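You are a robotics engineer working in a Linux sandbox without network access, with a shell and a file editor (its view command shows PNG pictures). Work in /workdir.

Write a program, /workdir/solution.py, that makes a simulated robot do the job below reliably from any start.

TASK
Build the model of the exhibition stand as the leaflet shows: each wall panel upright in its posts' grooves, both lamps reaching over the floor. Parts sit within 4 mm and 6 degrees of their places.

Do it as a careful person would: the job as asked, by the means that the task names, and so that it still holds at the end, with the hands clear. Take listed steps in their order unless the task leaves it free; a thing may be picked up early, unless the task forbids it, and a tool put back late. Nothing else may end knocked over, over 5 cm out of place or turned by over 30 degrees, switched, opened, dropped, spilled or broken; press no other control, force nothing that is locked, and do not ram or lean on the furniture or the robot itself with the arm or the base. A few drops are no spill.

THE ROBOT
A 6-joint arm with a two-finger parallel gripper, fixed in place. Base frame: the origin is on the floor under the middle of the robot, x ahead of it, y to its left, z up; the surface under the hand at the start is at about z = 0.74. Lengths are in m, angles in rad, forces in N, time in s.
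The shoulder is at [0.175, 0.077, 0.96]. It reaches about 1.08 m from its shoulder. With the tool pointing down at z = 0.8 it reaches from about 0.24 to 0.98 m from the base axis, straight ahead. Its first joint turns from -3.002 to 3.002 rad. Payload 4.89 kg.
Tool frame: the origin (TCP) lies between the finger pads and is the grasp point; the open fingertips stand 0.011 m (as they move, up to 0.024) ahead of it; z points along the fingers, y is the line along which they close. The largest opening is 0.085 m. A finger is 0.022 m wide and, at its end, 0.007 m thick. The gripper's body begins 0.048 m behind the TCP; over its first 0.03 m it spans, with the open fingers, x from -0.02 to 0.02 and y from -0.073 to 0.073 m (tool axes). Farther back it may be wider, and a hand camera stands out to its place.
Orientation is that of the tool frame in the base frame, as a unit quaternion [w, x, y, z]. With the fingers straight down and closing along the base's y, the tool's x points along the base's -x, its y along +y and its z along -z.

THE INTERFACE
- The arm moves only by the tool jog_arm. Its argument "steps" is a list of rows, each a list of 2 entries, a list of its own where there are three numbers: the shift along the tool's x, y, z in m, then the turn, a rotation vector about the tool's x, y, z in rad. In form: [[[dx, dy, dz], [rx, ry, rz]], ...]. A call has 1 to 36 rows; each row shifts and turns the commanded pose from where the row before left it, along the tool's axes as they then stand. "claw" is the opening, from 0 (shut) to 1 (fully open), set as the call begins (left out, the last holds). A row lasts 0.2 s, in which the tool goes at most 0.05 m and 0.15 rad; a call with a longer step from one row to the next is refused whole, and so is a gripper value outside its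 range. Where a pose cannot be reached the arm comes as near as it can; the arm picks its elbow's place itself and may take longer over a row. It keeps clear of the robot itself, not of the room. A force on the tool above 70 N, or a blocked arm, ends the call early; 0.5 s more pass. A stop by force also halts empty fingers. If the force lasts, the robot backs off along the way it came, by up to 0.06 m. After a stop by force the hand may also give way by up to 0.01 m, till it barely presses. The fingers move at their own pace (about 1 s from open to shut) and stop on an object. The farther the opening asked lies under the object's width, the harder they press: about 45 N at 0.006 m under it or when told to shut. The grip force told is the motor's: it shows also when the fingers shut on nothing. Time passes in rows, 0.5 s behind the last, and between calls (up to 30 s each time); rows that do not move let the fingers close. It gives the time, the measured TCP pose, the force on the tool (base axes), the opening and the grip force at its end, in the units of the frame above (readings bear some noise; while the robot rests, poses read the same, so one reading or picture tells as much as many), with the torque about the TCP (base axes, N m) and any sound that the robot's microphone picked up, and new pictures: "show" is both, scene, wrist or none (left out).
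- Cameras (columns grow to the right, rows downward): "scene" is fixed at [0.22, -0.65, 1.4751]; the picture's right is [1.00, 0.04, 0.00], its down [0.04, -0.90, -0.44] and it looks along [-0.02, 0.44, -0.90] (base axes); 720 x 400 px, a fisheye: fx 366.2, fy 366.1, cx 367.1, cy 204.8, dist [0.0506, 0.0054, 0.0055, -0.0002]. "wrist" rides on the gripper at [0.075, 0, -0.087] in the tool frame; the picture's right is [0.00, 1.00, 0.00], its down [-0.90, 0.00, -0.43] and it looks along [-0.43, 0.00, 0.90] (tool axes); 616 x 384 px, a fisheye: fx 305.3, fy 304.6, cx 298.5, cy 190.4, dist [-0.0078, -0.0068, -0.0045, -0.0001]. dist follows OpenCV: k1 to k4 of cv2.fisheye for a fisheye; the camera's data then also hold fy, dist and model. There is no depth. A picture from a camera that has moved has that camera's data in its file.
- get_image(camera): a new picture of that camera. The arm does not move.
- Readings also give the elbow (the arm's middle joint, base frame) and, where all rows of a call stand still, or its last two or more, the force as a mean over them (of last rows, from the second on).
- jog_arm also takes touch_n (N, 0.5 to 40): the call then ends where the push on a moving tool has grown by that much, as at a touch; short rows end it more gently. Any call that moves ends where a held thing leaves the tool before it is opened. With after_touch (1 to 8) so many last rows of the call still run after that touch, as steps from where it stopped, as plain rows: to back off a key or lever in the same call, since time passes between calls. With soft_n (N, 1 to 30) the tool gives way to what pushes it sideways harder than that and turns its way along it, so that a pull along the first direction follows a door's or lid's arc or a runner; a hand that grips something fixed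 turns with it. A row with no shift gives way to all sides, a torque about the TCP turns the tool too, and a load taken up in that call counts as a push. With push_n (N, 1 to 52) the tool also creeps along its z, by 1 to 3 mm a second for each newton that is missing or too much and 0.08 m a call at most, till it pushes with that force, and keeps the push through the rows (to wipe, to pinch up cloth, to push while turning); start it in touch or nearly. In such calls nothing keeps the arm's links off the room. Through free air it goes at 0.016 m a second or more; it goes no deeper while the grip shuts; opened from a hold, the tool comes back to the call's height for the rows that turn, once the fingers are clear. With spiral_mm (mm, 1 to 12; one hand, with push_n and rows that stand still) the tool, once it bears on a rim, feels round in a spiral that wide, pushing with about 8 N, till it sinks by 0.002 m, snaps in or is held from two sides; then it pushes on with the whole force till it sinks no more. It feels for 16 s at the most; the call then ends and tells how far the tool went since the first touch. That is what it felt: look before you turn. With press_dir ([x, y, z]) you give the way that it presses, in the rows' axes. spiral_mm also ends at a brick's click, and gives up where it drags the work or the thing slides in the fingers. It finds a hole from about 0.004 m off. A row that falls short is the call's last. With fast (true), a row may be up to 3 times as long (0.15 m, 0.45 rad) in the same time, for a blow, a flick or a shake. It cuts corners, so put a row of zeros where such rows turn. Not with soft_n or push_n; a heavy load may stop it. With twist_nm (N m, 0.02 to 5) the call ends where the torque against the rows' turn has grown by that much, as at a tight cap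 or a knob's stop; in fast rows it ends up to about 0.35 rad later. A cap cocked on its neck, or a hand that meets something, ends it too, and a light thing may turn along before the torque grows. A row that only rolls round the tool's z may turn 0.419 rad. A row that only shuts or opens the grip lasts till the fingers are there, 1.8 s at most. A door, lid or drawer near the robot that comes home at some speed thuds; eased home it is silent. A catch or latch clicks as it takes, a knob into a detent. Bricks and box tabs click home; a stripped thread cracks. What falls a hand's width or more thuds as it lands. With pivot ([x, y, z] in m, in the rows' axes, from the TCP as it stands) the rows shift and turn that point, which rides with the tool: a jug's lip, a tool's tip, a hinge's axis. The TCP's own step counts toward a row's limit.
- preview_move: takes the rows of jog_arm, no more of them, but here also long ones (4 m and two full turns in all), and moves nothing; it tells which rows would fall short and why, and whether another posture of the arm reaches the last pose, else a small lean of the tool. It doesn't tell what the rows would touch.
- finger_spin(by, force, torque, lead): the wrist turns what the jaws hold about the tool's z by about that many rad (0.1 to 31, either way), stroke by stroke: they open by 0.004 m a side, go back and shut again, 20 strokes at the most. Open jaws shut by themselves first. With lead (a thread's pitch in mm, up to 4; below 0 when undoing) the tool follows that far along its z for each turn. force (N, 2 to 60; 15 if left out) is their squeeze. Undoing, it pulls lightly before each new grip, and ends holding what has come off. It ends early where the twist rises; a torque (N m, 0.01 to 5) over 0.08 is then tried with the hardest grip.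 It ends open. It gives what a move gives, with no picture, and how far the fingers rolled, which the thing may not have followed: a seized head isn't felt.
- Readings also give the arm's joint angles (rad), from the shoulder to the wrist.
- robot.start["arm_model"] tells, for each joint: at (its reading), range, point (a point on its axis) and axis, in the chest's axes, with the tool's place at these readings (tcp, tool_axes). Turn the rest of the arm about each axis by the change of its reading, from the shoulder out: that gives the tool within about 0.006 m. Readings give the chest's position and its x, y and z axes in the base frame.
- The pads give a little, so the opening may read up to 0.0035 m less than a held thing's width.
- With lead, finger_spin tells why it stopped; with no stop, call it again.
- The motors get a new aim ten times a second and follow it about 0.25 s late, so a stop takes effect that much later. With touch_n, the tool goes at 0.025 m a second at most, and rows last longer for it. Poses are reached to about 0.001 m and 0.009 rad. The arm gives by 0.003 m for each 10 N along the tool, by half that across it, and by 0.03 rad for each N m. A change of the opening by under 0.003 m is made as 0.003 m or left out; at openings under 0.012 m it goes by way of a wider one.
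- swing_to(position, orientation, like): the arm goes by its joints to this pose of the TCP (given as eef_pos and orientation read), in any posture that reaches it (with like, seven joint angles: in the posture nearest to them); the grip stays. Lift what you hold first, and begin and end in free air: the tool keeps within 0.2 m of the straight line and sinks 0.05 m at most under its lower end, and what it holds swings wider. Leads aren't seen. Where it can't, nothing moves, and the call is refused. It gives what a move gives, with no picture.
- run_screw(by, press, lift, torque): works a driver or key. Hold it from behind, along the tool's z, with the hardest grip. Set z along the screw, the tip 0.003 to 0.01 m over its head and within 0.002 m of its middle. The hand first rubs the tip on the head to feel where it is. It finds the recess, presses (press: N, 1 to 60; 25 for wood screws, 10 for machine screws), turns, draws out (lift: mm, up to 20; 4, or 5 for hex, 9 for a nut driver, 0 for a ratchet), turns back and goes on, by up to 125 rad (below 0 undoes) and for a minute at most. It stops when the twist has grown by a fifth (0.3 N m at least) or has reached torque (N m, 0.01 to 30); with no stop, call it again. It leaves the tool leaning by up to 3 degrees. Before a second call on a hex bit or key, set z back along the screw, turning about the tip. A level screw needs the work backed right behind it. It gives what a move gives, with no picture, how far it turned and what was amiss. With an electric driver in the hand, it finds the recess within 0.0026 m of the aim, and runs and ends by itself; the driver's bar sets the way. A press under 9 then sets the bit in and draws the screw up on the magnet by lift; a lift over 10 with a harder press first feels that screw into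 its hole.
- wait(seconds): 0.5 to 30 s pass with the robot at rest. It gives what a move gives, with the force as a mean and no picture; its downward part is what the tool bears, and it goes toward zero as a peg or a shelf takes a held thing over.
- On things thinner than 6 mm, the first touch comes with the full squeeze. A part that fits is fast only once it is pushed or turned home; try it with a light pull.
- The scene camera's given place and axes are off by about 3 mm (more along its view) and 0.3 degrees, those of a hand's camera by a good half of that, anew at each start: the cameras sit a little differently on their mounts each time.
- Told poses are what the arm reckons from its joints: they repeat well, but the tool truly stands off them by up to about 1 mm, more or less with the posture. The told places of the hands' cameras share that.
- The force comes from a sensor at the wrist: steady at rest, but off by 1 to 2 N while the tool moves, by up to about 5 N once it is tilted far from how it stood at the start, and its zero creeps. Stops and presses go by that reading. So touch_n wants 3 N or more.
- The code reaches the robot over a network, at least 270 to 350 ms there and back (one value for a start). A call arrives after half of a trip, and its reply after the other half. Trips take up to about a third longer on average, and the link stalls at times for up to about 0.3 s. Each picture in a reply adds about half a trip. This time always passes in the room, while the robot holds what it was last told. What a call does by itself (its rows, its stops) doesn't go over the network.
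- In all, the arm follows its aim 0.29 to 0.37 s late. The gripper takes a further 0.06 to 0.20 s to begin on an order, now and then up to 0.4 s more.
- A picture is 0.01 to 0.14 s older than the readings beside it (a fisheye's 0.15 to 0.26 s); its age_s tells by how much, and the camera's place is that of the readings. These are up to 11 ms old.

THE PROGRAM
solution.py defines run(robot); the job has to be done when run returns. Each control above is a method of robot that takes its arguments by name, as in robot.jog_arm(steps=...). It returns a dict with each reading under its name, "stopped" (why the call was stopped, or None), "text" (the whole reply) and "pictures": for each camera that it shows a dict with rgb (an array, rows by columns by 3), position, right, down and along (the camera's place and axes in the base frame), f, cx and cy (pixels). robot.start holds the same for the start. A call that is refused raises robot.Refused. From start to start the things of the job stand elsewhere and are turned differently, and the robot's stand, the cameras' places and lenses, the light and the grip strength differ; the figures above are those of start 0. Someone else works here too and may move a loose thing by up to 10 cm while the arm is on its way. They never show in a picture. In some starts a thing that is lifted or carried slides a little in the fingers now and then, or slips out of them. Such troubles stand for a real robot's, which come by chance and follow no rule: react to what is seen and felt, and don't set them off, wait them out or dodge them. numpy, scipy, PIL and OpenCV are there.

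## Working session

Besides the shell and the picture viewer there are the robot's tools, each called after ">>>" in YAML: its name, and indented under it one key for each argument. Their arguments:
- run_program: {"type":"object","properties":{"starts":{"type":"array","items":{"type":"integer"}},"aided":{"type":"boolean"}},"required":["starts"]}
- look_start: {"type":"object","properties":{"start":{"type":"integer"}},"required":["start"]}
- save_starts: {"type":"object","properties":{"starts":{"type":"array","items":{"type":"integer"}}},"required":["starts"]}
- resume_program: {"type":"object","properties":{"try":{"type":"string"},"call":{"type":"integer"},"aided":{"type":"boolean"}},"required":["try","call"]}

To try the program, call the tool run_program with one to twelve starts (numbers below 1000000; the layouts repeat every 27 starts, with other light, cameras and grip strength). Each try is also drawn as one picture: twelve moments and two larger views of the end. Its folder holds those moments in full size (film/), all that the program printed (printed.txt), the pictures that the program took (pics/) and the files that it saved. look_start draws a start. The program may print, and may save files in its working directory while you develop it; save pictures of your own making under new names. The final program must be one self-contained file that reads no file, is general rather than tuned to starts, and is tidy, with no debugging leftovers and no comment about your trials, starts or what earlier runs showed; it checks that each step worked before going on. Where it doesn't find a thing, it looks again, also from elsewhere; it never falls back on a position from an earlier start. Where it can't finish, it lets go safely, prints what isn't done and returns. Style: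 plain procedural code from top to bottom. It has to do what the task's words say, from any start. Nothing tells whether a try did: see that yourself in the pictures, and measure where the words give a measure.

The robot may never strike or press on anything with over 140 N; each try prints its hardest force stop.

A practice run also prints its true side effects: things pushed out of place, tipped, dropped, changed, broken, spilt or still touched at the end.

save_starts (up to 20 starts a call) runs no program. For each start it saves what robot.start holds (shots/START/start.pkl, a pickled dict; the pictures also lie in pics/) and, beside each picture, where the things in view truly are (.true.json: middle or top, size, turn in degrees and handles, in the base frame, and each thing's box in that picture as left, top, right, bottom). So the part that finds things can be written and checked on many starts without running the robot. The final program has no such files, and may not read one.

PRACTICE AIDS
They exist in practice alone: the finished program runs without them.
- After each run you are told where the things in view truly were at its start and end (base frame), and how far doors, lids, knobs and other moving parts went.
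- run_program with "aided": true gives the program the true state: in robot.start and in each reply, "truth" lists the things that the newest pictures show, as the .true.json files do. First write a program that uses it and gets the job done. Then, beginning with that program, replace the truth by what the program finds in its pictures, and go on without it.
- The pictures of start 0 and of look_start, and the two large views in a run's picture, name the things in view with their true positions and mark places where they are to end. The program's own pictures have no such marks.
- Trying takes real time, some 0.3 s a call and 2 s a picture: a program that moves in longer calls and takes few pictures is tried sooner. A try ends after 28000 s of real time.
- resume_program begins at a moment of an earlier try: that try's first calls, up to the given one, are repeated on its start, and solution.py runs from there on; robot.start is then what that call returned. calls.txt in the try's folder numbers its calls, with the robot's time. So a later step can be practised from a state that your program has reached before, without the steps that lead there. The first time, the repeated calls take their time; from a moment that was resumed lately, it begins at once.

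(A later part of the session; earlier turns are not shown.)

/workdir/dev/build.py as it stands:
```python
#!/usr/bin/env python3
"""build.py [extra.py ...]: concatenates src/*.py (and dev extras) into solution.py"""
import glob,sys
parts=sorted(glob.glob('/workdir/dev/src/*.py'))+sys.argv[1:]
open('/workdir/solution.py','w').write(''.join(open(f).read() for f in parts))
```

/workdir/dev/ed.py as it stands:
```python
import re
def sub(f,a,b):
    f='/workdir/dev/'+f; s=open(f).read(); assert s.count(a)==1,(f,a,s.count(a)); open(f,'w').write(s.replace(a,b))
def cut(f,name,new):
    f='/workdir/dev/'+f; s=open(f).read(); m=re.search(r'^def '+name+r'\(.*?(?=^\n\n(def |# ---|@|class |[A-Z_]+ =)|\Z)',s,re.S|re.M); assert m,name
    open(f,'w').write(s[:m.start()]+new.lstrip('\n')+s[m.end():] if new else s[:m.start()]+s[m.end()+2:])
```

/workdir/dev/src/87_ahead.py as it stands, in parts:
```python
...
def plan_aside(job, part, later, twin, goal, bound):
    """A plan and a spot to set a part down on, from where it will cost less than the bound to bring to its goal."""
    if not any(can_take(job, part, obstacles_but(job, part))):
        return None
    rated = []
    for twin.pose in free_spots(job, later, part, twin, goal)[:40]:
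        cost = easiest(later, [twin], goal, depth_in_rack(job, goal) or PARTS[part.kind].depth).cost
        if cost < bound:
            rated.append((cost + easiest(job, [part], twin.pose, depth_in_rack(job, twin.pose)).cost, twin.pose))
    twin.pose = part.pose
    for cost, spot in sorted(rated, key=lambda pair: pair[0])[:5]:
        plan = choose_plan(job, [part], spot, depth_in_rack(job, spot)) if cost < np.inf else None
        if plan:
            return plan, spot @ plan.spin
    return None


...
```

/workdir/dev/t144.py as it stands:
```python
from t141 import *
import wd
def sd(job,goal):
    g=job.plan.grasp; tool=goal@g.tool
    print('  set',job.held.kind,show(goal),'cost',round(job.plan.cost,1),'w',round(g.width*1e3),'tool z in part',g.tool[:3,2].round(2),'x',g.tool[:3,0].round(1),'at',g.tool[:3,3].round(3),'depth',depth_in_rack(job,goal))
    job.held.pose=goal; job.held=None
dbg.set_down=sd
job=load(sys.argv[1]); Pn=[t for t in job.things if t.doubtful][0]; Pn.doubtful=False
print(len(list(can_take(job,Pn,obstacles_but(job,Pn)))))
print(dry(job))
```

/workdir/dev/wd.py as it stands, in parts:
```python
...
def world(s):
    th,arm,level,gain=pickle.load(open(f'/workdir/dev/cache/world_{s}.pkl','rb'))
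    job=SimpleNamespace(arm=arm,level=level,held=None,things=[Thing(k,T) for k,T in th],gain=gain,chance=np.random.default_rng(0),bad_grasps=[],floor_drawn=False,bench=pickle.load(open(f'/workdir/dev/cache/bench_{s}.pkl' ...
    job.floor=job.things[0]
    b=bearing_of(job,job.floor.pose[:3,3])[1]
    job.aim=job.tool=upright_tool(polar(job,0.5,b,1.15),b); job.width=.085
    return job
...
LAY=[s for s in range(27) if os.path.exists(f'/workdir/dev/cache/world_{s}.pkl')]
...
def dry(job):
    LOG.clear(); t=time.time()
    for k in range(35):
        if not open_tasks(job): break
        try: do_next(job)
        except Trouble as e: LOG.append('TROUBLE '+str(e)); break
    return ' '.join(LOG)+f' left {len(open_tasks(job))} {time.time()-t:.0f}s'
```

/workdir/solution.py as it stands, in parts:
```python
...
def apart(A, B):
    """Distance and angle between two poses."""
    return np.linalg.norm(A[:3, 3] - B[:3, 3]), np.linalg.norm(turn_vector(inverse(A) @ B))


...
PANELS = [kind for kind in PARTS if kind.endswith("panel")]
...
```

View /workdir/runs/054_start451/film.png

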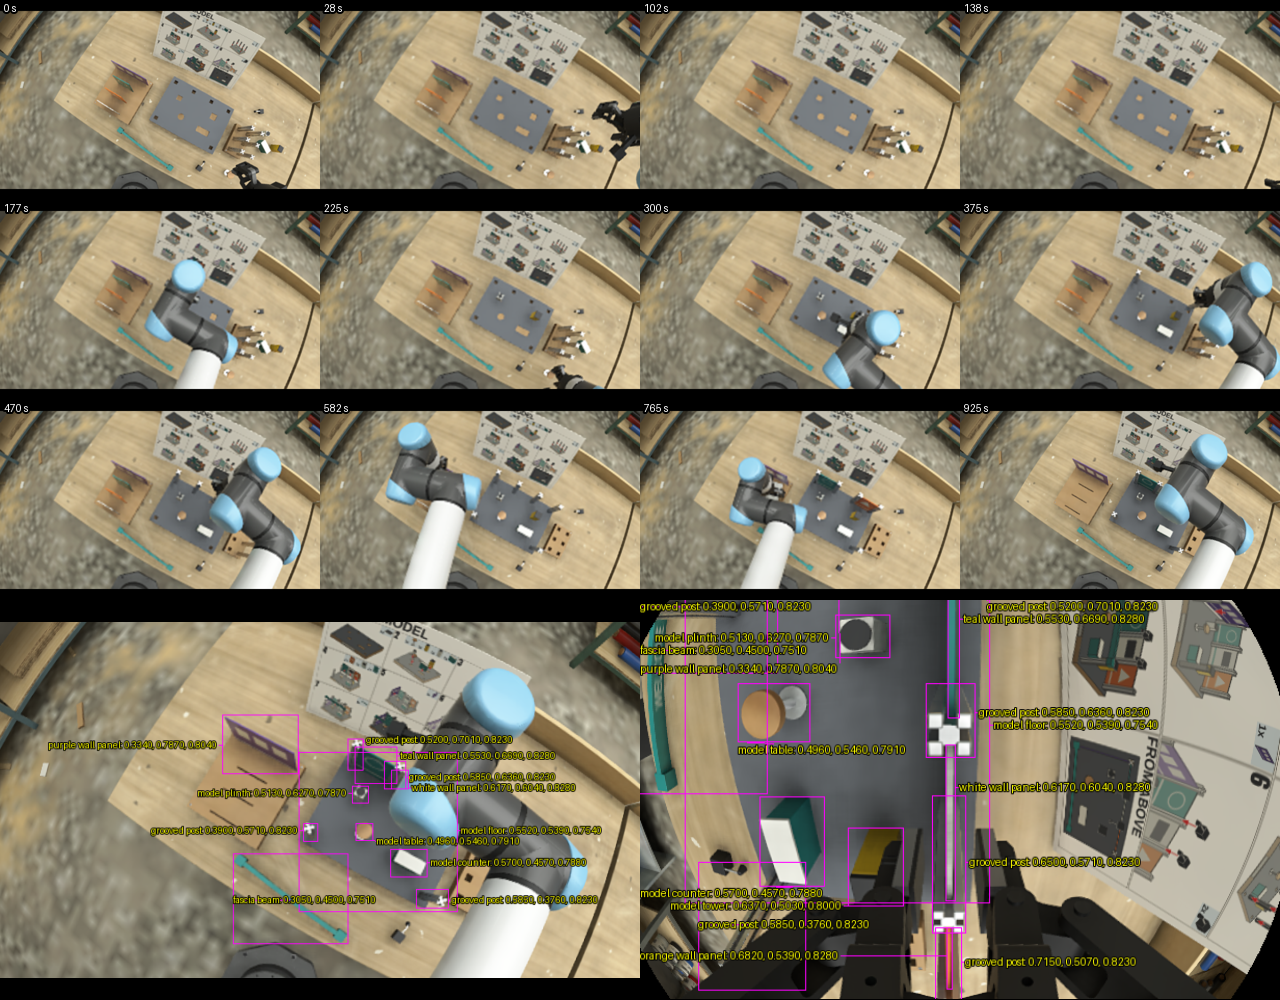

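```bash
cd /workdir/dev; cat > e_.py <<'EOF'
from ed import *
sub('src/87_ahead.py', '''from where it will cost less than the bound to bring to its goal."""''', '''from where it will cost less than the bound to bring to its goal.
    The jaws have little of a panel that they hold by its edges, so a near spot is better for that."""''')
sub('src/87_ahead.py', '''        if cost < bound:
            rated''', '''        if cost < bound:
            cost += 8 * apart(part.pose, twin.pose)[0] * (part.kind in PANELS)
            rated''')
EOF
python3 e_.py && python3 build.py && python3 lint.py; export OMP_NUM_THREADS=1; python3 t144.py cache/r451_0300.pkl > o2.txt 2>&1 & python3 - <<'EOF'
from wd import *
for s in LAY[:27:6]:
    print(s,dry(world(s)))
EOF
wait; cat o2.txt; python3 build.py; cp ../solution.py final_055.py; cp -r src src_bak_055; grep -c -E "pickle|DEV|open\(" ../solution.py
```

```text
2206 lines
unused ['run'] dups []
0 bea3.6/0 left 0 18s
6 ASIDE:plin0.2 ASIDE:towe5.3 ASIDE:tabl0.1 DRAW44(0.0) left 0 90s
12 ASIDE:lamp7.0 lam3.4/-5 left 0 24s
18 lam3.5/0 left 0 19s
12
  set white panel [572.87 233.56 741.  ] yaw 38.42 tilt [ 35.61 -44.89] cost 15.4 w 83 tool z in part [ 0. -1.  0.] x [ 0. -0. -1.] at [-0.     0.014  0.06 ] depth 0
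  set white panel [206.58 656.14 744.58] yaw 135.07 tilt [ 0.06 -0.01] cost 13.0 w 83 tool z in part [ 0.   -0.87 -0.5 ] x [-0.   0.5 -0.9] at [-0.     0.018  0.085] depth 0.016965779499515943
lam3.5/-20 left 0 11s
0
```

>>> run_program:
  starts: [450,459,460,461,462,463,464,465,466,467,468,469]

```text
start 450: the program ran to its end; ended at 972 s after 438 calls; force stops 0; side effects: none; picture: runs/055_start450/film.png
truly, at the start (base frame, m): model floor middle [0.509, 0.613, 0.754], turned -44.0 degrees; grooved post middle [0.704, 0.449, 0.821], turned -45.0 degrees; grooved post middle [0.739, 0.414, 0.821], turned -45.0 degrees; grooved post middle [0.739, 0.484, 0.821], turned -45.0 degrees; grooved post middle [0.774, 0.449, 0.821], turned -45.0 degrees; grooved post middle [0.774, 0.52, 0.821], turned -45.0 degrees; grooved post middle [0.81, 0.484, 0.821], turned -45.0 degrees; white wall panel middle [0.242, 0.765, 0.804], turned -45.0 degrees; orange wall panel middle [0.284, 0.807, 0.804], turned -45.0 degrees; teal wall panel middle [0.327, 0.85, 0.804], turned -45.0 degrees; purple wall panel middle [0.366, 0.89, 0.804], turned -45.0 degrees; model counter middle [0.842, 0.365, 0.766], turned -97.0 degrees; model plinth middle [0.525, 0.354, 0.765], turned -165.0 degrees; model tower middle [0.782, 0.61, 0.778], turned 64.0 degrees; model table middle [0.661, 0.282, 0.769], turned 18.0 degrees; fascia beam middle [0.339, 0.562, 0.751], turned -46.0 degrees
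truly, at the end (base frame, m): model floor middle [0.509, 0.613, 0.754], turned -44.0 degrees; grooved post middle [0.672, 0.584, 0.823], turned 46.0 degrees; grooved post middle [0.605, 0.648, 0.823], turned 47.0 degrees; grooved post middle [0.472, 0.774, 0.823], turned -43.0 degrees; grooved post middle [0.539, 0.711, 0.823], turned -44.0 degrees; grooved post middle [0.345, 0.641, 0.823], turned 46.0 degrees; grooved post middle [0.545, 0.451, 0.823], turned -44.0 degrees; white wall panel middle [0.572, 0.679, 0.828], turned 136.0 degrees; orange wall panel middle [0.638, 0.617, 0.828], turned 136.0 degrees; teal wall panel middle [0.506, 0.743, 0.828], turned -44.0 degrees; purple wall panel middle [0.409, 0.708, 0.828], turned -133.0 degrees; model counter middle [0.528, 0.532, 0.788], turned 136.0 degrees; model plinth middle [0.468, 0.7, 0.787], turned 136.0 degrees; model tower middle [0.595, 0.579, 0.8], turned 136.0 degrees; model table middle [0.452, 0.618, 0.791], turned 63.0 degrees; fascia beam middle [0.445, 0.546, 0.9], turned 137.0 degrees
The stand is built.

start 459: the program ran to its end; ended at 1489 s after 1152 calls; force stops 0; side effects: none; picture: runs/055_start459/film.png
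truly, at the start (base frame, m): model floor middle [0.42, -0.409, 0.754], turned -149.0 degrees; grooved post middle [0.237, -0.562, 0.821], turned -135.0 degrees; grooved post middle [0.202, -0.597, 0.821], turned -135.0 degrees; grooved post middle [0.272, -0.597, 0.821], turned -135.0 degrees; grooved post middle [0.237, -0.633, 0.821], turned -135.0 degrees; grooved post middle [0.308, -0.633, 0.821], turned -135.0 degrees; grooved post middle [0.272, -0.668, 0.821], turned -135.0 degrees; white wall panel middle [0.553, -0.1, 0.804], turned -135.0 degrees; orange wall panel middle [0.595, -0.143, 0.804], turned -135.0 degrees; teal wall panel middle [0.638, -0.185, 0.804], turned -135.0 degrees; purple wall panel middle [0.678, -0.225, 0.804], turned -135.0 degrees; model counter middle [0.052, -0.652, 0.766], turned 25.0 degrees; model plinth middle [0.391, -0.717, 0.765], turned 29.0 degrees; model tower middle [0.181, -0.492, 0.778], turned 121.0 degrees; model table middle [0.216, -0.75, 0.769], turned 48.0 degrees; fascia beam middle [0.231, -0.306, 0.751], turned -131.0 degrees
truly, at the end (base frame, m): model floor middle [0.42, -0.409, 0.754], turned -149.0 degrees; grooved post middle [0.349, -0.559, 0.823], turned 121.0 degrees; grooved post middle [0.49, -0.259, 0.823], turned 31.0 degrees; grooved post middle [0.428, -0.511, 0.823], turned -149.0 degrees; grooved post middle [0.254, -0.402, 0.823], turned 121.0 degrees; grooved post middle [0.586, -0.416, 0.823], turned -149.0 degrees; grooved post middle [0.507, -0.464, 0.823], turned 31.0 degrees; white wall panel middle [0.468, -0.488, 0.828], turned 31.0 degrees; orange wall panel middle [0.389, -0.535, 0.828], turned 31.0 degrees; teal wall panel middle [0.636, -0.183, 0.763], turned -135.0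 degrees; purple wall panel middle [0.681, -0.228, 0.804], turned -135.0 degrees; model counter middle [0.337, -0.407, 0.788], turned 31.0 degrees; model plinth middle [0.515, -0.392, 0.787], turned -59.0 degrees; model tower middle [0.365, -0.483, 0.8], turned 31.0 degrees; model table middle [0.44, -0.356, 0.791], turned -12.0 degrees; fascia beam middle [0.231, -0.306, 0.751], turned -131.0 degrees
Trouble: the teal panel slipped out of the fingers.
Trouble: there is no way to bring the teal panel to its place.
Trouble: there is no way to bring the teal panel to its place.
Trouble: there is no way to bring the teal panel to its place.
Trouble: there is no way to bring the teal panel to its place.
Trouble: there is no way to bring the teal panel to its place.
Not done: teal panel, purple panel, lamp, lamp, beam.

start 460: the program ran to its end; ended at 1084 s after 471 calls; force stops 0; side effects: none; picture: runs/055_start460/film.png
truly, at the start (base frame, m): model floor middle [0.504, 0.555, 0.754], turned -45.0 degrees; grooved post middle [0.668, 0.414, 0.821], turned -45.0 degrees; grooved post middle [0.704, 0.378, 0.821], turned -45.0 degrees; grooved post middle [0.704, 0.449, 0.821], turned -45.0 degrees; grooved post middle [0.739, 0.414, 0.821], turned -45.0 degrees; grooved post middle [0.739, 0.484, 0.821], turned -45.0 degrees; grooved post middle [0.774, 0.449, 0.821], turned -45.0 degrees; white wall panel middle [0.206, 0.73, 0.804], turned -45.0 degrees; orange wall panel middle [0.249, 0.772, 0.804], turned -45.0 degrees; teal wall panel middle [0.291, 0.815, 0.804], turned -45.0 degrees; purple wall panel middle [0.331, 0.854, 0.804], turned -45.0 degrees; model counter middle [0.588, 0.319, 0.766], turned 40.0 degrees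; model plinth middle [0.77, 0.335, 0.765], turned 94.0 degrees; model tower middle [0.582, 0.241, 0.778], turned -53.0 degrees; model table middle [0.808, 0.202, 0.769], turned 108.0 degrees; fascia beam middle [0.373, 0.462, 0.751], turned -51.0 degrees
truly, at the end (base frame, m): model floor middle [0.504, 0.555, 0.754], turned -45.0 degrees; grooved post middle [0.667, 0.522, 0.823], turned 44.0 degrees; grooved post middle [0.342, 0.589, 0.823], turned 45.0 degrees; grooved post middle [0.536, 0.392, 0.823], turned 45.0 degrees; grooved post middle [0.602, 0.587, 0.823], turned -45.0 degrees; grooved post middle [0.473, 0.718, 0.823], turned -46.0 degrees; grooved post middle [0.537, 0.653, 0.823], turned -45.0 degrees; white wall panel middle [0.57, 0.621, 0.828], turned 135.0 degrees; orange wall panel middle [0.634, 0.555, 0.828], turned 135.0 degrees; teal wall panel middle [0.505, 0.686, 0.828], turned -45.0 degrees; purple wall panel middle [0.407, 0.653, 0.828], turned -135.0 degrees; model counter middle [0.521, 0.474, 0.788], turned -45.0 degrees; model plinth middle [0.466, 0.644, 0.787], turned 45.0 degrees; model tower middle [0.589, 0.519, 0.8], turned 45.0 degrees; model table middle [0.448, 0.562, 0.791], turned 151.0 degrees; fascia beam middle [0.439, 0.49, 0.9], turned 135.0 degrees
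Trouble: the post slipped out of the fingers.
The stand is built.

start 461: the program ran to its end; ended at 1176 s after 485 calls; force stops 0; side effects: none; picture: runs/055_start461/film.png
truly, at the start (base frame, m): model floor middle [0.546, 0.641, 0.754], turned -52.0 degrees; grooved post middle [0.704, 0.449, 0.821], turned -45.0 degrees; grooved post middle [0.739, 0.414, 0.821], turned -45.0 degrees; grooved post middle [0.739, 0.484, 0.821], turned -45.0 degrees; grooved post middle [0.774, 0.449, 0.821], turned -45.0 degrees; grooved post middle [0.774, 0.52, 0.821], turned -45.0 degrees; grooved post middle [0.81, 0.484, 0.821], turned -45.0 degrees; white wall panel middle [0.242, 0.765, 0.804], turned -45.0 degrees; orange wall panel middle [0.284, 0.807, 0.804], turned -45.0 degrees; teal wall panel middle [0.327, 0.85, 0.804], turned -45.0 degrees; purple wall panel middle [0.366, 0.89, 0.804], turned -45.0 degrees; model counter middle [0.689, 0.341, 0.766], turned -120.0 degrees; model plinth middle [0.567, 0.304, 0.765], turned -37.0 degrees; model tower middle [0.36, 0.525, 0.778], turned -59.0 degrees; model table middle [0.555, 0.361, 0.769], turned 147.0 degrees; fascia beam middle [0.431, 0.524, 0.751], turned -45.0 degrees
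truly, at the end (base frame, m): model floor middle [0.521, 0.61, 0.754], turned -52.0 degrees; grooved post middle [0.679, 0.559, 0.823], turned 38.0 degrees; grooved post middle [0.535, 0.445, 0.823], turned 38.0 degrees; grooved post middle [0.622, 0.631, 0.823], turned -52.0 degrees; grooved post middle [0.364, 0.662, 0.823], turned -52.0 degrees; grooved post middle [0.508, 0.776, 0.823], turned -52.0 degrees; grooved post middle [0.565, 0.703, 0.823], turned -52.0 degrees; white wall panel middle [0.594, 0.667, 0.828], turned -52.0 degrees; orange wall panel middle [0.651, 0.595, 0.828], turned 128.0 degrees; teal wall panel middle [0.537, 0.739, 0.828], turned -52.0 degrees; purple wall panel middle [0.437, 0.719, 0.828], turned -142.0 degrees; model counter middle [0.529, 0.528, 0.788], turned 128.0 degrees; model plinth middle [0.493, 0.702, 0.787], turned 128.0 degrees; model tower middle [0.601, 0.565, 0.8], turned -52.0 degrees; model table middle [0.466, 0.623, 0.791], turned -173.0 degrees; fascia beam middle [0.449, 0.553, 0.9], turned -52.0 degrees
Trouble: the beam slipped out of the fingers.
The stand is built.

start 462: the program ran to its end; ended at 935 s after 438 calls; force stops 0; side effects: none; picture: runs/055_start462/film.png
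truly, at the start (base frame, m): model floor middle [0.546, 0.585, 0.754], turned -51.0 degrees; grooved post middle [0.668, 0.414, 0.821], turned -45.0 degrees; grooved post middle [0.703, 0.379, 0.821], turned -45.0 degrees; grooved post middle [0.703, 0.449, 0.821], turned -45.0 degrees; grooved post middle [0.739, 0.414, 0.821], turned -45.0 degrees; grooved post middle [0.739, 0.485, 0.821], turned -45.0 degrees; grooved post middle [0.774, 0.449, 0.821], turned -45.0 degrees; white wall panel middle [0.206, 0.73, 0.804], turned -45.0 degrees; orange wall panel middle [0.249, 0.772, 0.804], turned -45.0 degrees; teal wall panel middle [0.291, 0.815, 0.804], turned -45.0 degrees; purple wall panel middle [0.331, 0.854, 0.804], turned -45.0 degrees; model counter middle [0.856, 0.274, 0.766], turned 77.0 degrees; model plinth middle [0.549, 0.297, 0.765], turned -75.0 degrees; model tower middle [0.729, 0.225, 0.778], turned 142.0 degrees; model table middle [0.5, 0.378, 0.769], turned -73.0 degrees; fascia beam middle [0.316, 0.516, 0.751], turned 138.0 degrees
truly, at the end (base frame, m): model floor middle [0.546, 0.585, 0.754], turned -51.0 degrees; grooved post middle [0.704, 0.537, 0.823], turned 39.0 degrees; grooved post middle [0.562, 0.42, 0.823], turned 39.0 degrees; grooved post middle [0.646, 0.608, 0.823], turned -51.0 degrees; grooved post middle [0.387, 0.633, 0.823], turned -51.0 degrees; grooved post middle [0.529, 0.75, 0.823], turned -51.0 degrees; grooved post middle [0.588, 0.679, 0.823], turned -51.0 degrees; white wall panel middle [0.617, 0.643, 0.828], turned -51.0 degrees; orange wall panel middle [0.675, 0.573, 0.828], turned 129.0 degrees; teal wall panel middle [0.559, 0.714, 0.828], turned -51.0 degrees; purple wall panel middle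 [0.458, 0.692, 0.828], turned -141.0 degrees; model counter middle [0.555, 0.502, 0.788], turned -51.0 degrees; model plinth middle [0.515, 0.677, 0.787], turned -51.0 degrees; model tower middle [0.626, 0.541, 0.8], turned 129.0 degrees; model table middle [0.49, 0.598, 0.791], turned -45.0 degrees; fascia beam middle [0.475, 0.527, 0.9], turned 129.0 degrees
The stand is built.

start 463: the program ran to its end; ended at 1255 s after 579 calls; force stops 0; side effects: none; picture: runs/055_start463/film.png
truly, at the start (base frame, m): model floor middle [0.535, 0.572, 0.754], turned -44.0 degrees; grooved post middle [0.704, 0.378, 0.821], turned -45.0 degrees; grooved post middle [0.739, 0.343, 0.821], turned -45.0 degrees; grooved post middle [0.739, 0.414, 0.821], turned -45.0 degrees; grooved post middle [0.774, 0.378, 0.821], turned -45.0 degrees; grooved post middle [0.774, 0.449, 0.821], turned -45.0 degrees; grooved post middle [0.81, 0.414, 0.821], turned -45.0 degrees; white wall panel middle [0.242, 0.694, 0.804], turned -45.0 degrees; orange wall panel middle [0.284, 0.737, 0.804], turned -45.0 degrees; teal wall panel middle [0.327, 0.779, 0.804], turned -45.0 degrees; purple wall panel middle [0.366, 0.819, 0.804], turned -45.0 degrees; model counter middle [0.89, 0.26, 0.766], turned -101.0 degrees; model tower middle [0.848, 0.336, 0.778], turned -143.0 degrees; model table middle [0.682, 0.136, 0.769], turned 112.0 degrees; fascia beam middle [0.424, 0.448, 0.751], turned 137.0 degrees; model lamp middle [0.654, 0.209, 0.751], turned 79.0 degrees
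truly, at the end (base frame, m): model floor middle [0.535, 0.572, 0.754], turned -44.0 degrees; grooved post middle [0.632, 0.607, 0.823], turned 47.0 degrees; grooved post middle [0.572, 0.41, 0.823], turned 47.0 degrees; grooved post middle [0.698, 0.544, 0.823], turned -44.0 degrees; grooved post middle [0.371, 0.6, 0.823], turned -43.0 degrees; grooved post middle [0.498, 0.734, 0.823], turned -44.0 degrees; grooved post middle [0.565, 0.671, 0.823], turned -44.0 degrees; white wall panel middle [0.598, 0.639, 0.828], turned 136.0 degrees; orange wall panel middle [0.665, 0.576, 0.828], turned 137.0 degrees; teal wall panel middle [0.531, 0.703, 0.828], turned -43.0 degrees; purple wall panel middle [0.434, 0.668, 0.828], turned -133.0 degrees; model counter middle [0.554, 0.491, 0.788], turned 137.0 degrees; model plinth middle [0.494, 0.659, 0.787], turned -133.0 degrees; model tower middle [0.62, 0.539, 0.8], turned 136.0 degrees; model table middle [0.478, 0.578, 0.791], turned 156.0 degrees; fascia beam middle [0.472, 0.505, 0.9], turned -43.0 degrees
Trouble: the tower slipped out of the fingers.
Trouble: the fingers did not get the tower.
Trouble: the fingers did not get the tower.
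Trouble: the tower does not go in.
The stand is built.

start 464: the program ran to its end; ended at 1117 s after 484 calls; force stops 0; side effects: none; picture: runs/055_start464/film.png
truly, at the start (base frame, m): model floor middle [0.485, 0.671, 0.754], turned -46.0 degrees; grooved post middle [0.668, 0.484, 0.821], turned -45.0 degrees; grooved post middle [0.704, 0.449, 0.821], turned -45.0 degrees; grooved post middle [0.704, 0.52, 0.821], turned -45.0 degrees; grooved post middle [0.739, 0.484, 0.821], turned -45.0 degrees; grooved post middle [0.739, 0.555, 0.821], turned -45.0 degrees; grooved post middle [0.774, 0.52, 0.821], turned -45.0 degrees; white wall panel middle [0.206, 0.8, 0.804], turned -45.0 degrees; orange wall panel middle [0.249, 0.843, 0.804], turned -45.0 degrees; teal wall panel middle [0.291, 0.885, 0.804], turned -45.0 degrees; purple wall panel middle [0.331, 0.925, 0.804], turned -45.0 degrees; model counter middle [0.734, 0.245, 0.766], turned 69.0 degrees; model plinth middle [0.764, 0.404, 0.765], turned 102.0 degrees; model tower middle [0.617, 0.401, 0.778], turned 90.0 degrees; model table middle [0.57, 0.349, 0.769], turned -31.0 degrees; fascia beam middle [0.359, 0.552, 0.751], turned 144.0 degrees
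truly, at the end (base frame, m): model floor middle [0.477, 0.632, 0.754], turned -46.0 degrees; grooved post middle [0.639, 0.598, 0.823], turned 44.0 degrees; grooved post middle [0.508, 0.469, 0.823], turned 44.0 degrees; grooved post middle [0.575, 0.664, 0.823], turned -46.0 degrees; grooved post middle [0.315, 0.667, 0.823], turned -46.0 degrees; grooved post middle [0.446, 0.795, 0.823], turned -45.0 degrees; grooved post middle [0.51, 0.729, 0.823], turned -45.0 degrees; white wall panel middle [0.543, 0.696, 0.828], turned -46.0 degrees; orange wall panel middle [0.608, 0.63, 0.828], turned -45.0 degrees; teal wall panel middle [0.478, 0.763, 0.828], turned -45.0 degrees; purple wall panel middle [0.38, 0.73, 0.828], turned -136.0 degrees; model counter middle [0.493, 0.551, 0.788], turned -46.0 degrees; model plinth middle [0.439, 0.721, 0.787], turned 45.0 degrees; model tower middle [0.561, 0.596, 0.8], turned 134.0 degrees; model table middle [0.42, 0.64, 0.791], turned 17.0 degrees; fascia beam middle [0.411, 0.568, 0.9], turned 134.0 degrees
The stand is built.

start 465: the program ran to its end; ended at 1161 s after 482 calls; force stops 0; side effects: none; picture: runs/055_start465/film.png
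truly, at the start (base frame, m): model floor middle [0.594, 0.594, 0.754], turned -47.0 degrees; grooved post middle [0.739, 0.414, 0.821], turned -45.0 degrees; grooved post middle [0.774, 0.378, 0.821], turned -45.0 degrees; grooved post middle [0.774, 0.449, 0.821], turned -45.0 degrees; grooved post middle [0.81, 0.414, 0.821], turned -45.0 degrees; grooved post middle [0.81, 0.484, 0.821], turned -45.0 degrees; grooved post middle [0.845, 0.449, 0.821], turned -45.0 degrees; white wall panel middle [0.277, 0.73, 0.804], turned -45.0 degrees; orange wall panel middle [0.32, 0.772, 0.804], turned -45.0 degrees; teal wall panel middle [0.362, 0.815, 0.804], turned -45.0 degrees; purple wall panel middle [0.402, 0.854, 0.804], turned -45.0 degrees; model counter middle [0.667, 0.337, 0.766], turned -105.0 degrees; model plinth middle [0.406, 0.54, 0.765], turned 35.0 degrees; model tower middle [0.933, 0.423, 0.778], turned -50.0 degrees; model table middle [0.513, 0.428, 0.769], turned 136.0 degrees; fascia beam middle [0.436, 0.434, 0.751], turned -46.0 degrees
truly, at the end (base frame, m): model floor middle [0.567, 0.565, 0.754], turned -47.0 degrees; grooved post middle [0.602, 0.662, 0.823], turned 43.0 degrees; grooved post middle [0.729, 0.528, 0.823], turned -47.0 degrees; grooved post middle [0.539, 0.729, 0.823], turned -47.0 degrees; grooved post middle [0.665, 0.595, 0.823], turned -47.0 degrees; grooved post middle [0.405, 0.603, 0.823], turned 43.0 degrees; grooved post middle [0.595, 0.402, 0.823], turned -47.0 degrees; white wall panel middle [0.634, 0.629, 0.828], turned 133.0 degrees; orange wall panel middle [0.697, 0.562, 0.828], turned 133.0 degrees; teal wall panel middle [0.571, 0.695, 0.828], turned -47.0 degrees; purple wall panel middle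 [0.472, 0.665, 0.828], turned -137.0 degrees; model counter middle [0.582, 0.484, 0.788], turned 133.0 degrees; model plinth middle [0.531, 0.655, 0.787], turned 133.0 degrees; model tower middle [0.651, 0.527, 0.8], turned 43.0 degrees; model table middle [0.511, 0.574, 0.791], turned -178.0 degrees; fascia beam middle [0.5, 0.502, 0.9], turned -47.0 degrees
The stand is built.

start 466: the program ran to its end; ended at 1049 s after 455 calls; force stops 0; side effects: none; picture: runs/055_start466/film.png
truly, at the start (base frame, m): model floor middle [0.41, 0.591, 0.754], turned -43.0 degrees; grooved post middle [0.562, 0.449, 0.821], turned -45.0 degrees; grooved post middle [0.598, 0.414, 0.821], turned -45.0 degrees; grooved post middle [0.598, 0.484, 0.821], turned -45.0 degrees; grooved post middle [0.633, 0.449, 0.821], turned -45.0 degrees; grooved post middle [0.633, 0.52, 0.821], turned -45.0 degrees; grooved post middle [0.668, 0.484, 0.821], turned -45.0 degrees; white wall panel middle [0.1, 0.765, 0.804], turned -45.0 degrees; orange wall panel middle [0.143, 0.807, 0.804], turned -45.0 degrees; teal wall panel middle [0.185, 0.85, 0.804], turned -45.0 degrees; purple wall panel middle [0.225, 0.89, 0.804], turned -45.0 degrees; model counter middle [0.414, 0.34, 0.766], turned -102.0 degrees; model plinth middle [0.7, 0.364, 0.765], turned 140.0 degrees; model tower middle [0.479, 0.285, 0.778], turned 159.0 degrees; model table middle [0.74, 0.421, 0.769], turned -5.0 degrees; fascia beam middle [0.209, 0.538, 0.751], turned -46.0 degrees
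truly, at the end (base frame, m): model floor middle [0.41, 0.591, 0.754], turned -43.0 degrees; grooved post middle [0.574, 0.563, 0.823], turned 47.0 degrees; grooved post middle [0.447, 0.429, 0.823], turned 47.0 degrees; grooved post middle [0.507, 0.626, 0.823], turned -43.0 degrees; grooved post middle [0.247, 0.619, 0.823], turned -43.0 degrees; grooved post middle [0.373, 0.752, 0.823], turned -43.0 degrees; grooved post middle [0.44, 0.689, 0.823], turned -43.0 degrees; white wall panel middle [0.474, 0.657, 0.828], turned -44.0 degrees; orange wall panel middle [0.541, 0.594, 0.828], turned 137.0 degrees; teal wall panel middle [0.406, 0.721, 0.828], turned -43.0 degrees; purple wall panel middle [0.31, 0.685, 0.828], turned -133.0 degrees; model counter middle [0.43, 0.51, 0.788], turned 137.0 degrees; model plinth middle [0.369, 0.678, 0.787], turned -43.0 degrees; model tower middle [0.496, 0.558, 0.8], turned 47.0 degrees; model table middle [0.354, 0.596, 0.791], turned 6.0 degrees; fascia beam middle [0.347, 0.524, 0.9], turned -43.0 degrees
Trouble: the beam slipped out of the fingers.
The stand is built.

start 467: the program ran to its end; ended at 930 s after 428 calls; force stops 0; side effects: none; picture: runs/055_start467/film.png
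truly, at the start (base frame, m): model floor middle [0.477, 0.55, 0.754], turned -42.0 degrees; grooved post middle [0.633, 0.379, 0.821], turned -45.0 degrees; grooved post middle [0.668, 0.343, 0.821], turned -45.0 degrees; grooved post middle [0.668, 0.414, 0.821], turned -45.0 degrees; grooved post middle [0.703, 0.379, 0.821], turned -45.0 degrees; grooved post middle [0.703, 0.449, 0.821], turned -45.0 degrees; grooved post middle [0.739, 0.414, 0.821], turned -45.0 degrees; white wall panel middle [0.171, 0.694, 0.804], turned -45.0 degrees; orange wall panel middle [0.213, 0.737, 0.804], turned -45.0 degrees; teal wall panel middle [0.256, 0.779, 0.804], turned -45.0 degrees; purple wall panel middle [0.295, 0.819, 0.804], turned -45.0 degrees; model counter middle [0.577, 0.236, 0.766], turned 82.0 degrees; model plinth middle [0.833, 0.564, 0.765], turned 53.0 degrees; model tower middle [0.774, 0.322, 0.778], turned -122.0 degrees; model table middle [0.817, 0.281, 0.769], turned 131.0 degrees; fascia beam middle [0.329, 0.439, 0.751], turned 134.0 degrees
truly, at the end (base frame, m): model floor middle [0.477, 0.55, 0.754], turned -42.0 degrees; grooved post middle [0.573, 0.588, 0.823], turned 48.0 degrees; grooved post middle [0.518, 0.389, 0.823], turned 48.0 degrees; grooved post middle [0.641, 0.527, 0.823], turned -42.0 degrees; grooved post middle [0.313, 0.574, 0.823], turned -42.0 degrees; grooved post middle [0.435, 0.711, 0.823], turned -42.0 degrees; grooved post middle [0.504, 0.649, 0.823], turned -42.0 degrees; white wall panel middle [0.539, 0.618, 0.828], turned 138.0 degrees; orange wall panel middle [0.607, 0.558, 0.828], turned 138.0 degrees; teal wall panel middle [0.47, 0.681, 0.828], turned -42.0 degrees; purple wall panel middle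 [0.374, 0.642, 0.828], turned 48.0 degrees; model counter middle [0.499, 0.47, 0.788], turned -42.0 degrees; model plinth middle [0.433, 0.636, 0.787], turned 48.0 degrees; model tower middle [0.564, 0.519, 0.8], turned 138.0 degrees; model table middle [0.42, 0.554, 0.791], turned 178.0 degrees; fascia beam middle [0.415, 0.482, 0.9], turned 138.0 degrees
The stand is built.

start 468: the program ran to its end; ended at 1044 s after 470 calls; force stops 0; side effects: none; picture: runs/055_start468/film.png
truly, at the start (base frame, m): model floor middle [0.494, 0.64, 0.754], turned 147.0 degrees; grooved post middle [0.633, 0.449, 0.821], turned -45.0 degrees; grooved post middle [0.668, 0.414, 0.821], turned -45.0 degrees; grooved post middle [0.668, 0.484, 0.821], turned -45.0 degrees; grooved post middle [0.704, 0.449, 0.821], turned -45.0 degrees; grooved post middle [0.704, 0.52, 0.821], turned -45.0 degrees; grooved post middle [0.739, 0.484, 0.821], turned -45.0 degrees; white wall panel middle [0.171, 0.765, 0.804], turned -45.0 degrees; orange wall panel middle [0.213, 0.807, 0.804], turned -45.0 degrees; teal wall panel middle [0.256, 0.85, 0.804], turned -45.0 degrees; purple wall panel middle [0.296, 0.89, 0.804], turned -45.0 degrees; model counter middle [0.522, 0.345, 0.766], turned -93.0 degrees; model plinth middle [0.943, 0.462, 0.765], turned -134.0 degrees; model tower middle [0.672, 0.151, 0.778], turned -2.0 degrees; model table middle [0.747, 0.373, 0.769], turned 102.0 degrees; fascia beam middle [0.196, 0.623, 0.751], turned -41.0 degrees
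truly, at the end (base frame, m): model floor middle [0.494, 0.64, 0.754], turned 147.0 degrees; grooved post middle [0.328, 0.639, 0.823], turned 57.0 degrees; grooved post middle [0.405, 0.589, 0.823], turned 57.0 degrees; grooved post middle [0.558, 0.487, 0.823], turned -34.0 degrees; grooved post middle [0.481, 0.538, 0.823], turned -33.0 degrees; grooved post middle [0.66, 0.641, 0.823], turned -34.0 degrees; grooved post middle [0.429, 0.793, 0.823], turned -34.0 degrees; white wall panel middle [0.443, 0.564, 0.828], turned 147.0 degrees; orange wall panel middle [0.365, 0.615, 0.828], turned 146.0 degrees; teal wall panel middle [0.519, 0.513, 0.828], turned 146.0 degrees; purple wall panel middle [0.609, 0.563, 0.828], turned -124.0 degrees; model counter middle [0.46, 0.716, 0.788], turned 147.0 degrees; model plinth middle [0.55, 0.561, 0.787], turned -123.0 degrees; model tower middle [0.404, 0.658, 0.8], turned 56.0 degrees; model table middle [0.55, 0.644, 0.791], turned 160.0 degrees; fascia beam middle [0.545, 0.717, 0.9], turned -34.0 degrees
The stand is built.

start 469: the program ran to its end; ended at 1002 s after 429 calls; force stops 0; side effects: none; picture: runs/055_start469/film.png
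truly, at the start (base frame, m): model floor middle [0.515, 0.424, 0.754], turned -38.0 degrees; grooved post middle [0.703, 0.237, 0.821], turned -45.0 degrees; grooved post middle [0.739, 0.202, 0.821], turned -45.0 degrees; grooved post middle [0.739, 0.273, 0.821], turned -45.0 degrees; grooved post middle [0.774, 0.237, 0.821], turned -45.0 degrees; grooved post middle [0.774, 0.308, 0.821], turned -45.0 degrees; grooved post middle [0.81, 0.273, 0.821], turned -45.0 degrees; white wall panel middle [0.242, 0.553, 0.804], turned -45.0 degrees; orange wall panel middle [0.284, 0.595, 0.804], turned -45.0 degrees; teal wall panel middle [0.326, 0.638, 0.804], turned -45.0 degrees; purple wall panel middle [0.366, 0.678, 0.804], turned -45.0 degrees; model counter middle [0.712, 0.093, 0.766], turned 141.0 degrees; model plinth middle [0.679, 0.542, 0.765], turned 141.0 degrees; model tower middle [0.779, 0.421, 0.778], turned -175.0 degrees; model table middle [0.879, 0.133, 0.769], turned -1.0 degrees; fascia beam middle [0.342, 0.325, 0.751], turned -41.0 degrees
truly, at the end (base frame, m): model floor middle [0.515, 0.424, 0.754], turned -38.0 degrees; grooved post middle [0.462, 0.582, 0.823], turned 52.0 degrees; grooved post middle [0.349, 0.436, 0.823], turned 52.0 degrees; grooved post middle [0.535, 0.525, 0.823], turned -38.0 degrees; grooved post middle [0.568, 0.267, 0.823], turned -38.0 degrees; grooved post middle [0.68, 0.413, 0.823], turned -38.0 degrees; grooved post middle [0.607, 0.469, 0.823], turned -38.0 degrees; white wall panel middle [0.57, 0.498, 0.828], turned 142.0 degrees; orange wall panel middle [0.643, 0.442, 0.828], turned -37.0 degrees; teal wall panel middle [0.498, 0.554, 0.828], turned 142.0 degrees; purple wall panel middle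 [0.406, 0.508, 0.828], turned 52.0 degrees; model counter middle [0.542, 0.346, 0.788], turned -38.0 degrees; model plinth middle [0.465, 0.507, 0.787], turned 52.0 degrees; model tower middle [0.603, 0.4, 0.8], turned -128.0 degrees; model table middle [0.457, 0.424, 0.791], turned 23.0 degrees; fascia beam middle [0.459, 0.352, 0.9], turned -38.0 degrees
Trouble: the fingers met something on their way to the counter.
The stand is built.
```

```bash
cd /workdir/dev; cat lamps.py; ls ../runs/055_start460/film ../runs/055_start460/pics | tail -30 | tr '\n' ' '
```

```text
"""tiles, for each run, the pictures taken right after each lamp was let go"""
from dbg import *
import re
ims=[]
for d in sorted(glob.glob(f'/workdir/runs/{sys.argv[1]}*')):
    run=d.split('/')[-1]; L=open(d+'/log.txt').read()
    ns=[int(n) for n in re.findall(r'\[(\d+)\]   floor True[^\n]*\n\[\d+\]   confirm lamp 1',L)]
    v=rv(run,ns[-1]); im=(255*(v['rgb'][40:330,120:480]/255)**0.7).astype(np.uint8)
    cv2.putText(im,run[-3:],(5,20),0,0.7,(255,0,0),2); ims.append(im)
save(tile(ims,4))
442_wrist.json 442_wrist.png 446_wrist.json 446_wrist.png 451_wrist.json 451_wrist.png 456_wrist.json 456_wrist.png 465_wrist.json 465_wrist.png 473_wrist.json 473_wrist.png 478_wrist.json 478_wrist.png 487_wrist.json 487_wrist.png 493_wrist.json 493_wrist.png 498_wrist.json 498_wrist.png 506_wrist.json 506_wrist.png 514_wrist.json 514_wrist.png 516_wrist.json 516_wrist.png 518_wrist.json 518_wrist.png 520_wrist.json 520_wrist.png 
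```

View /workdir/runs/055_start459/film.png

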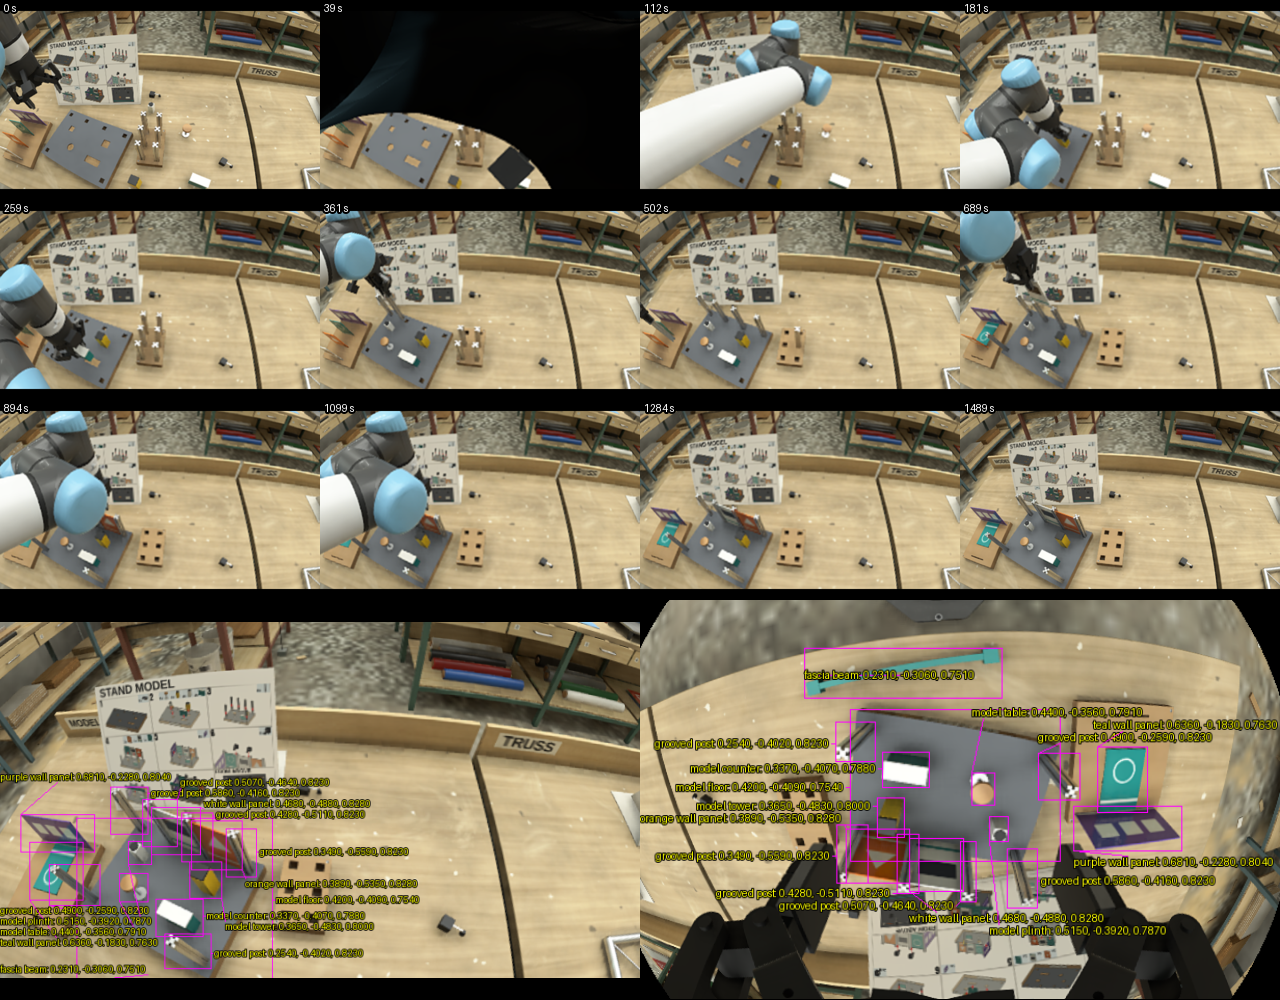

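```bash
cd /workdir/dev; cat > lam2.py <<'EOF'
import cv2,glob,sys,numpy as np,os
S=[450]+list(range(460,470))
ims=[]
for s in S:
    d=f'/workdir/runs/055_start{s}'
    F=sorted(glob.glob(d+'/film/*'))
    im=cv2.imread(d+'/film.png')
    im=im[600:1000,640:1280].copy()
    W=[f for f in F if 'wrist' in f]
    ims.append((s,F[-3:],W))
print(ims[0])
EOF
python3 lam2.py; ls ../runs/055_start460/film; python3 - <<'EOF'
import cv2,glob,numpy as np
for name,S in (('m1',[450,460,461,462,463,464]),('m2',[465,466,467,468,469])):
    rows=[]
    for s in S:
        P=sorted(glob.glob(f'/workdir/runs/055_start{s}/pics/*_wrist.png'))[-3:]
        r=[]
        for f in P:
            im=cv2.imread(f); im=(255*(im/255)**0.75).astype(np.uint8)[0:330,40:576]; cv2.putText(im,str(s),(5,25),0,0.8,(0,0,255),2); r.append(im)
        rows.append(np.hstack(r))
    cv2.imwrite(f'/workdir/dev/{name}.png',np.vstack(rows))
EOF
```

```text
(450, ['/workdir/runs/055_start450/film/09_603s.png', '/workdir/runs/055_start450/film/10_837s.png', '/workdir/runs/055_start450/film/11_972s.png'], [])
00_0s.png
01_36s.png
02_70s.png
03_150s.png
04_187s.png
05_268s.png
06_334s.png
07_469s.png
08_581s.png
09_803s.png
10_947s.png
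11_1084s.png
```

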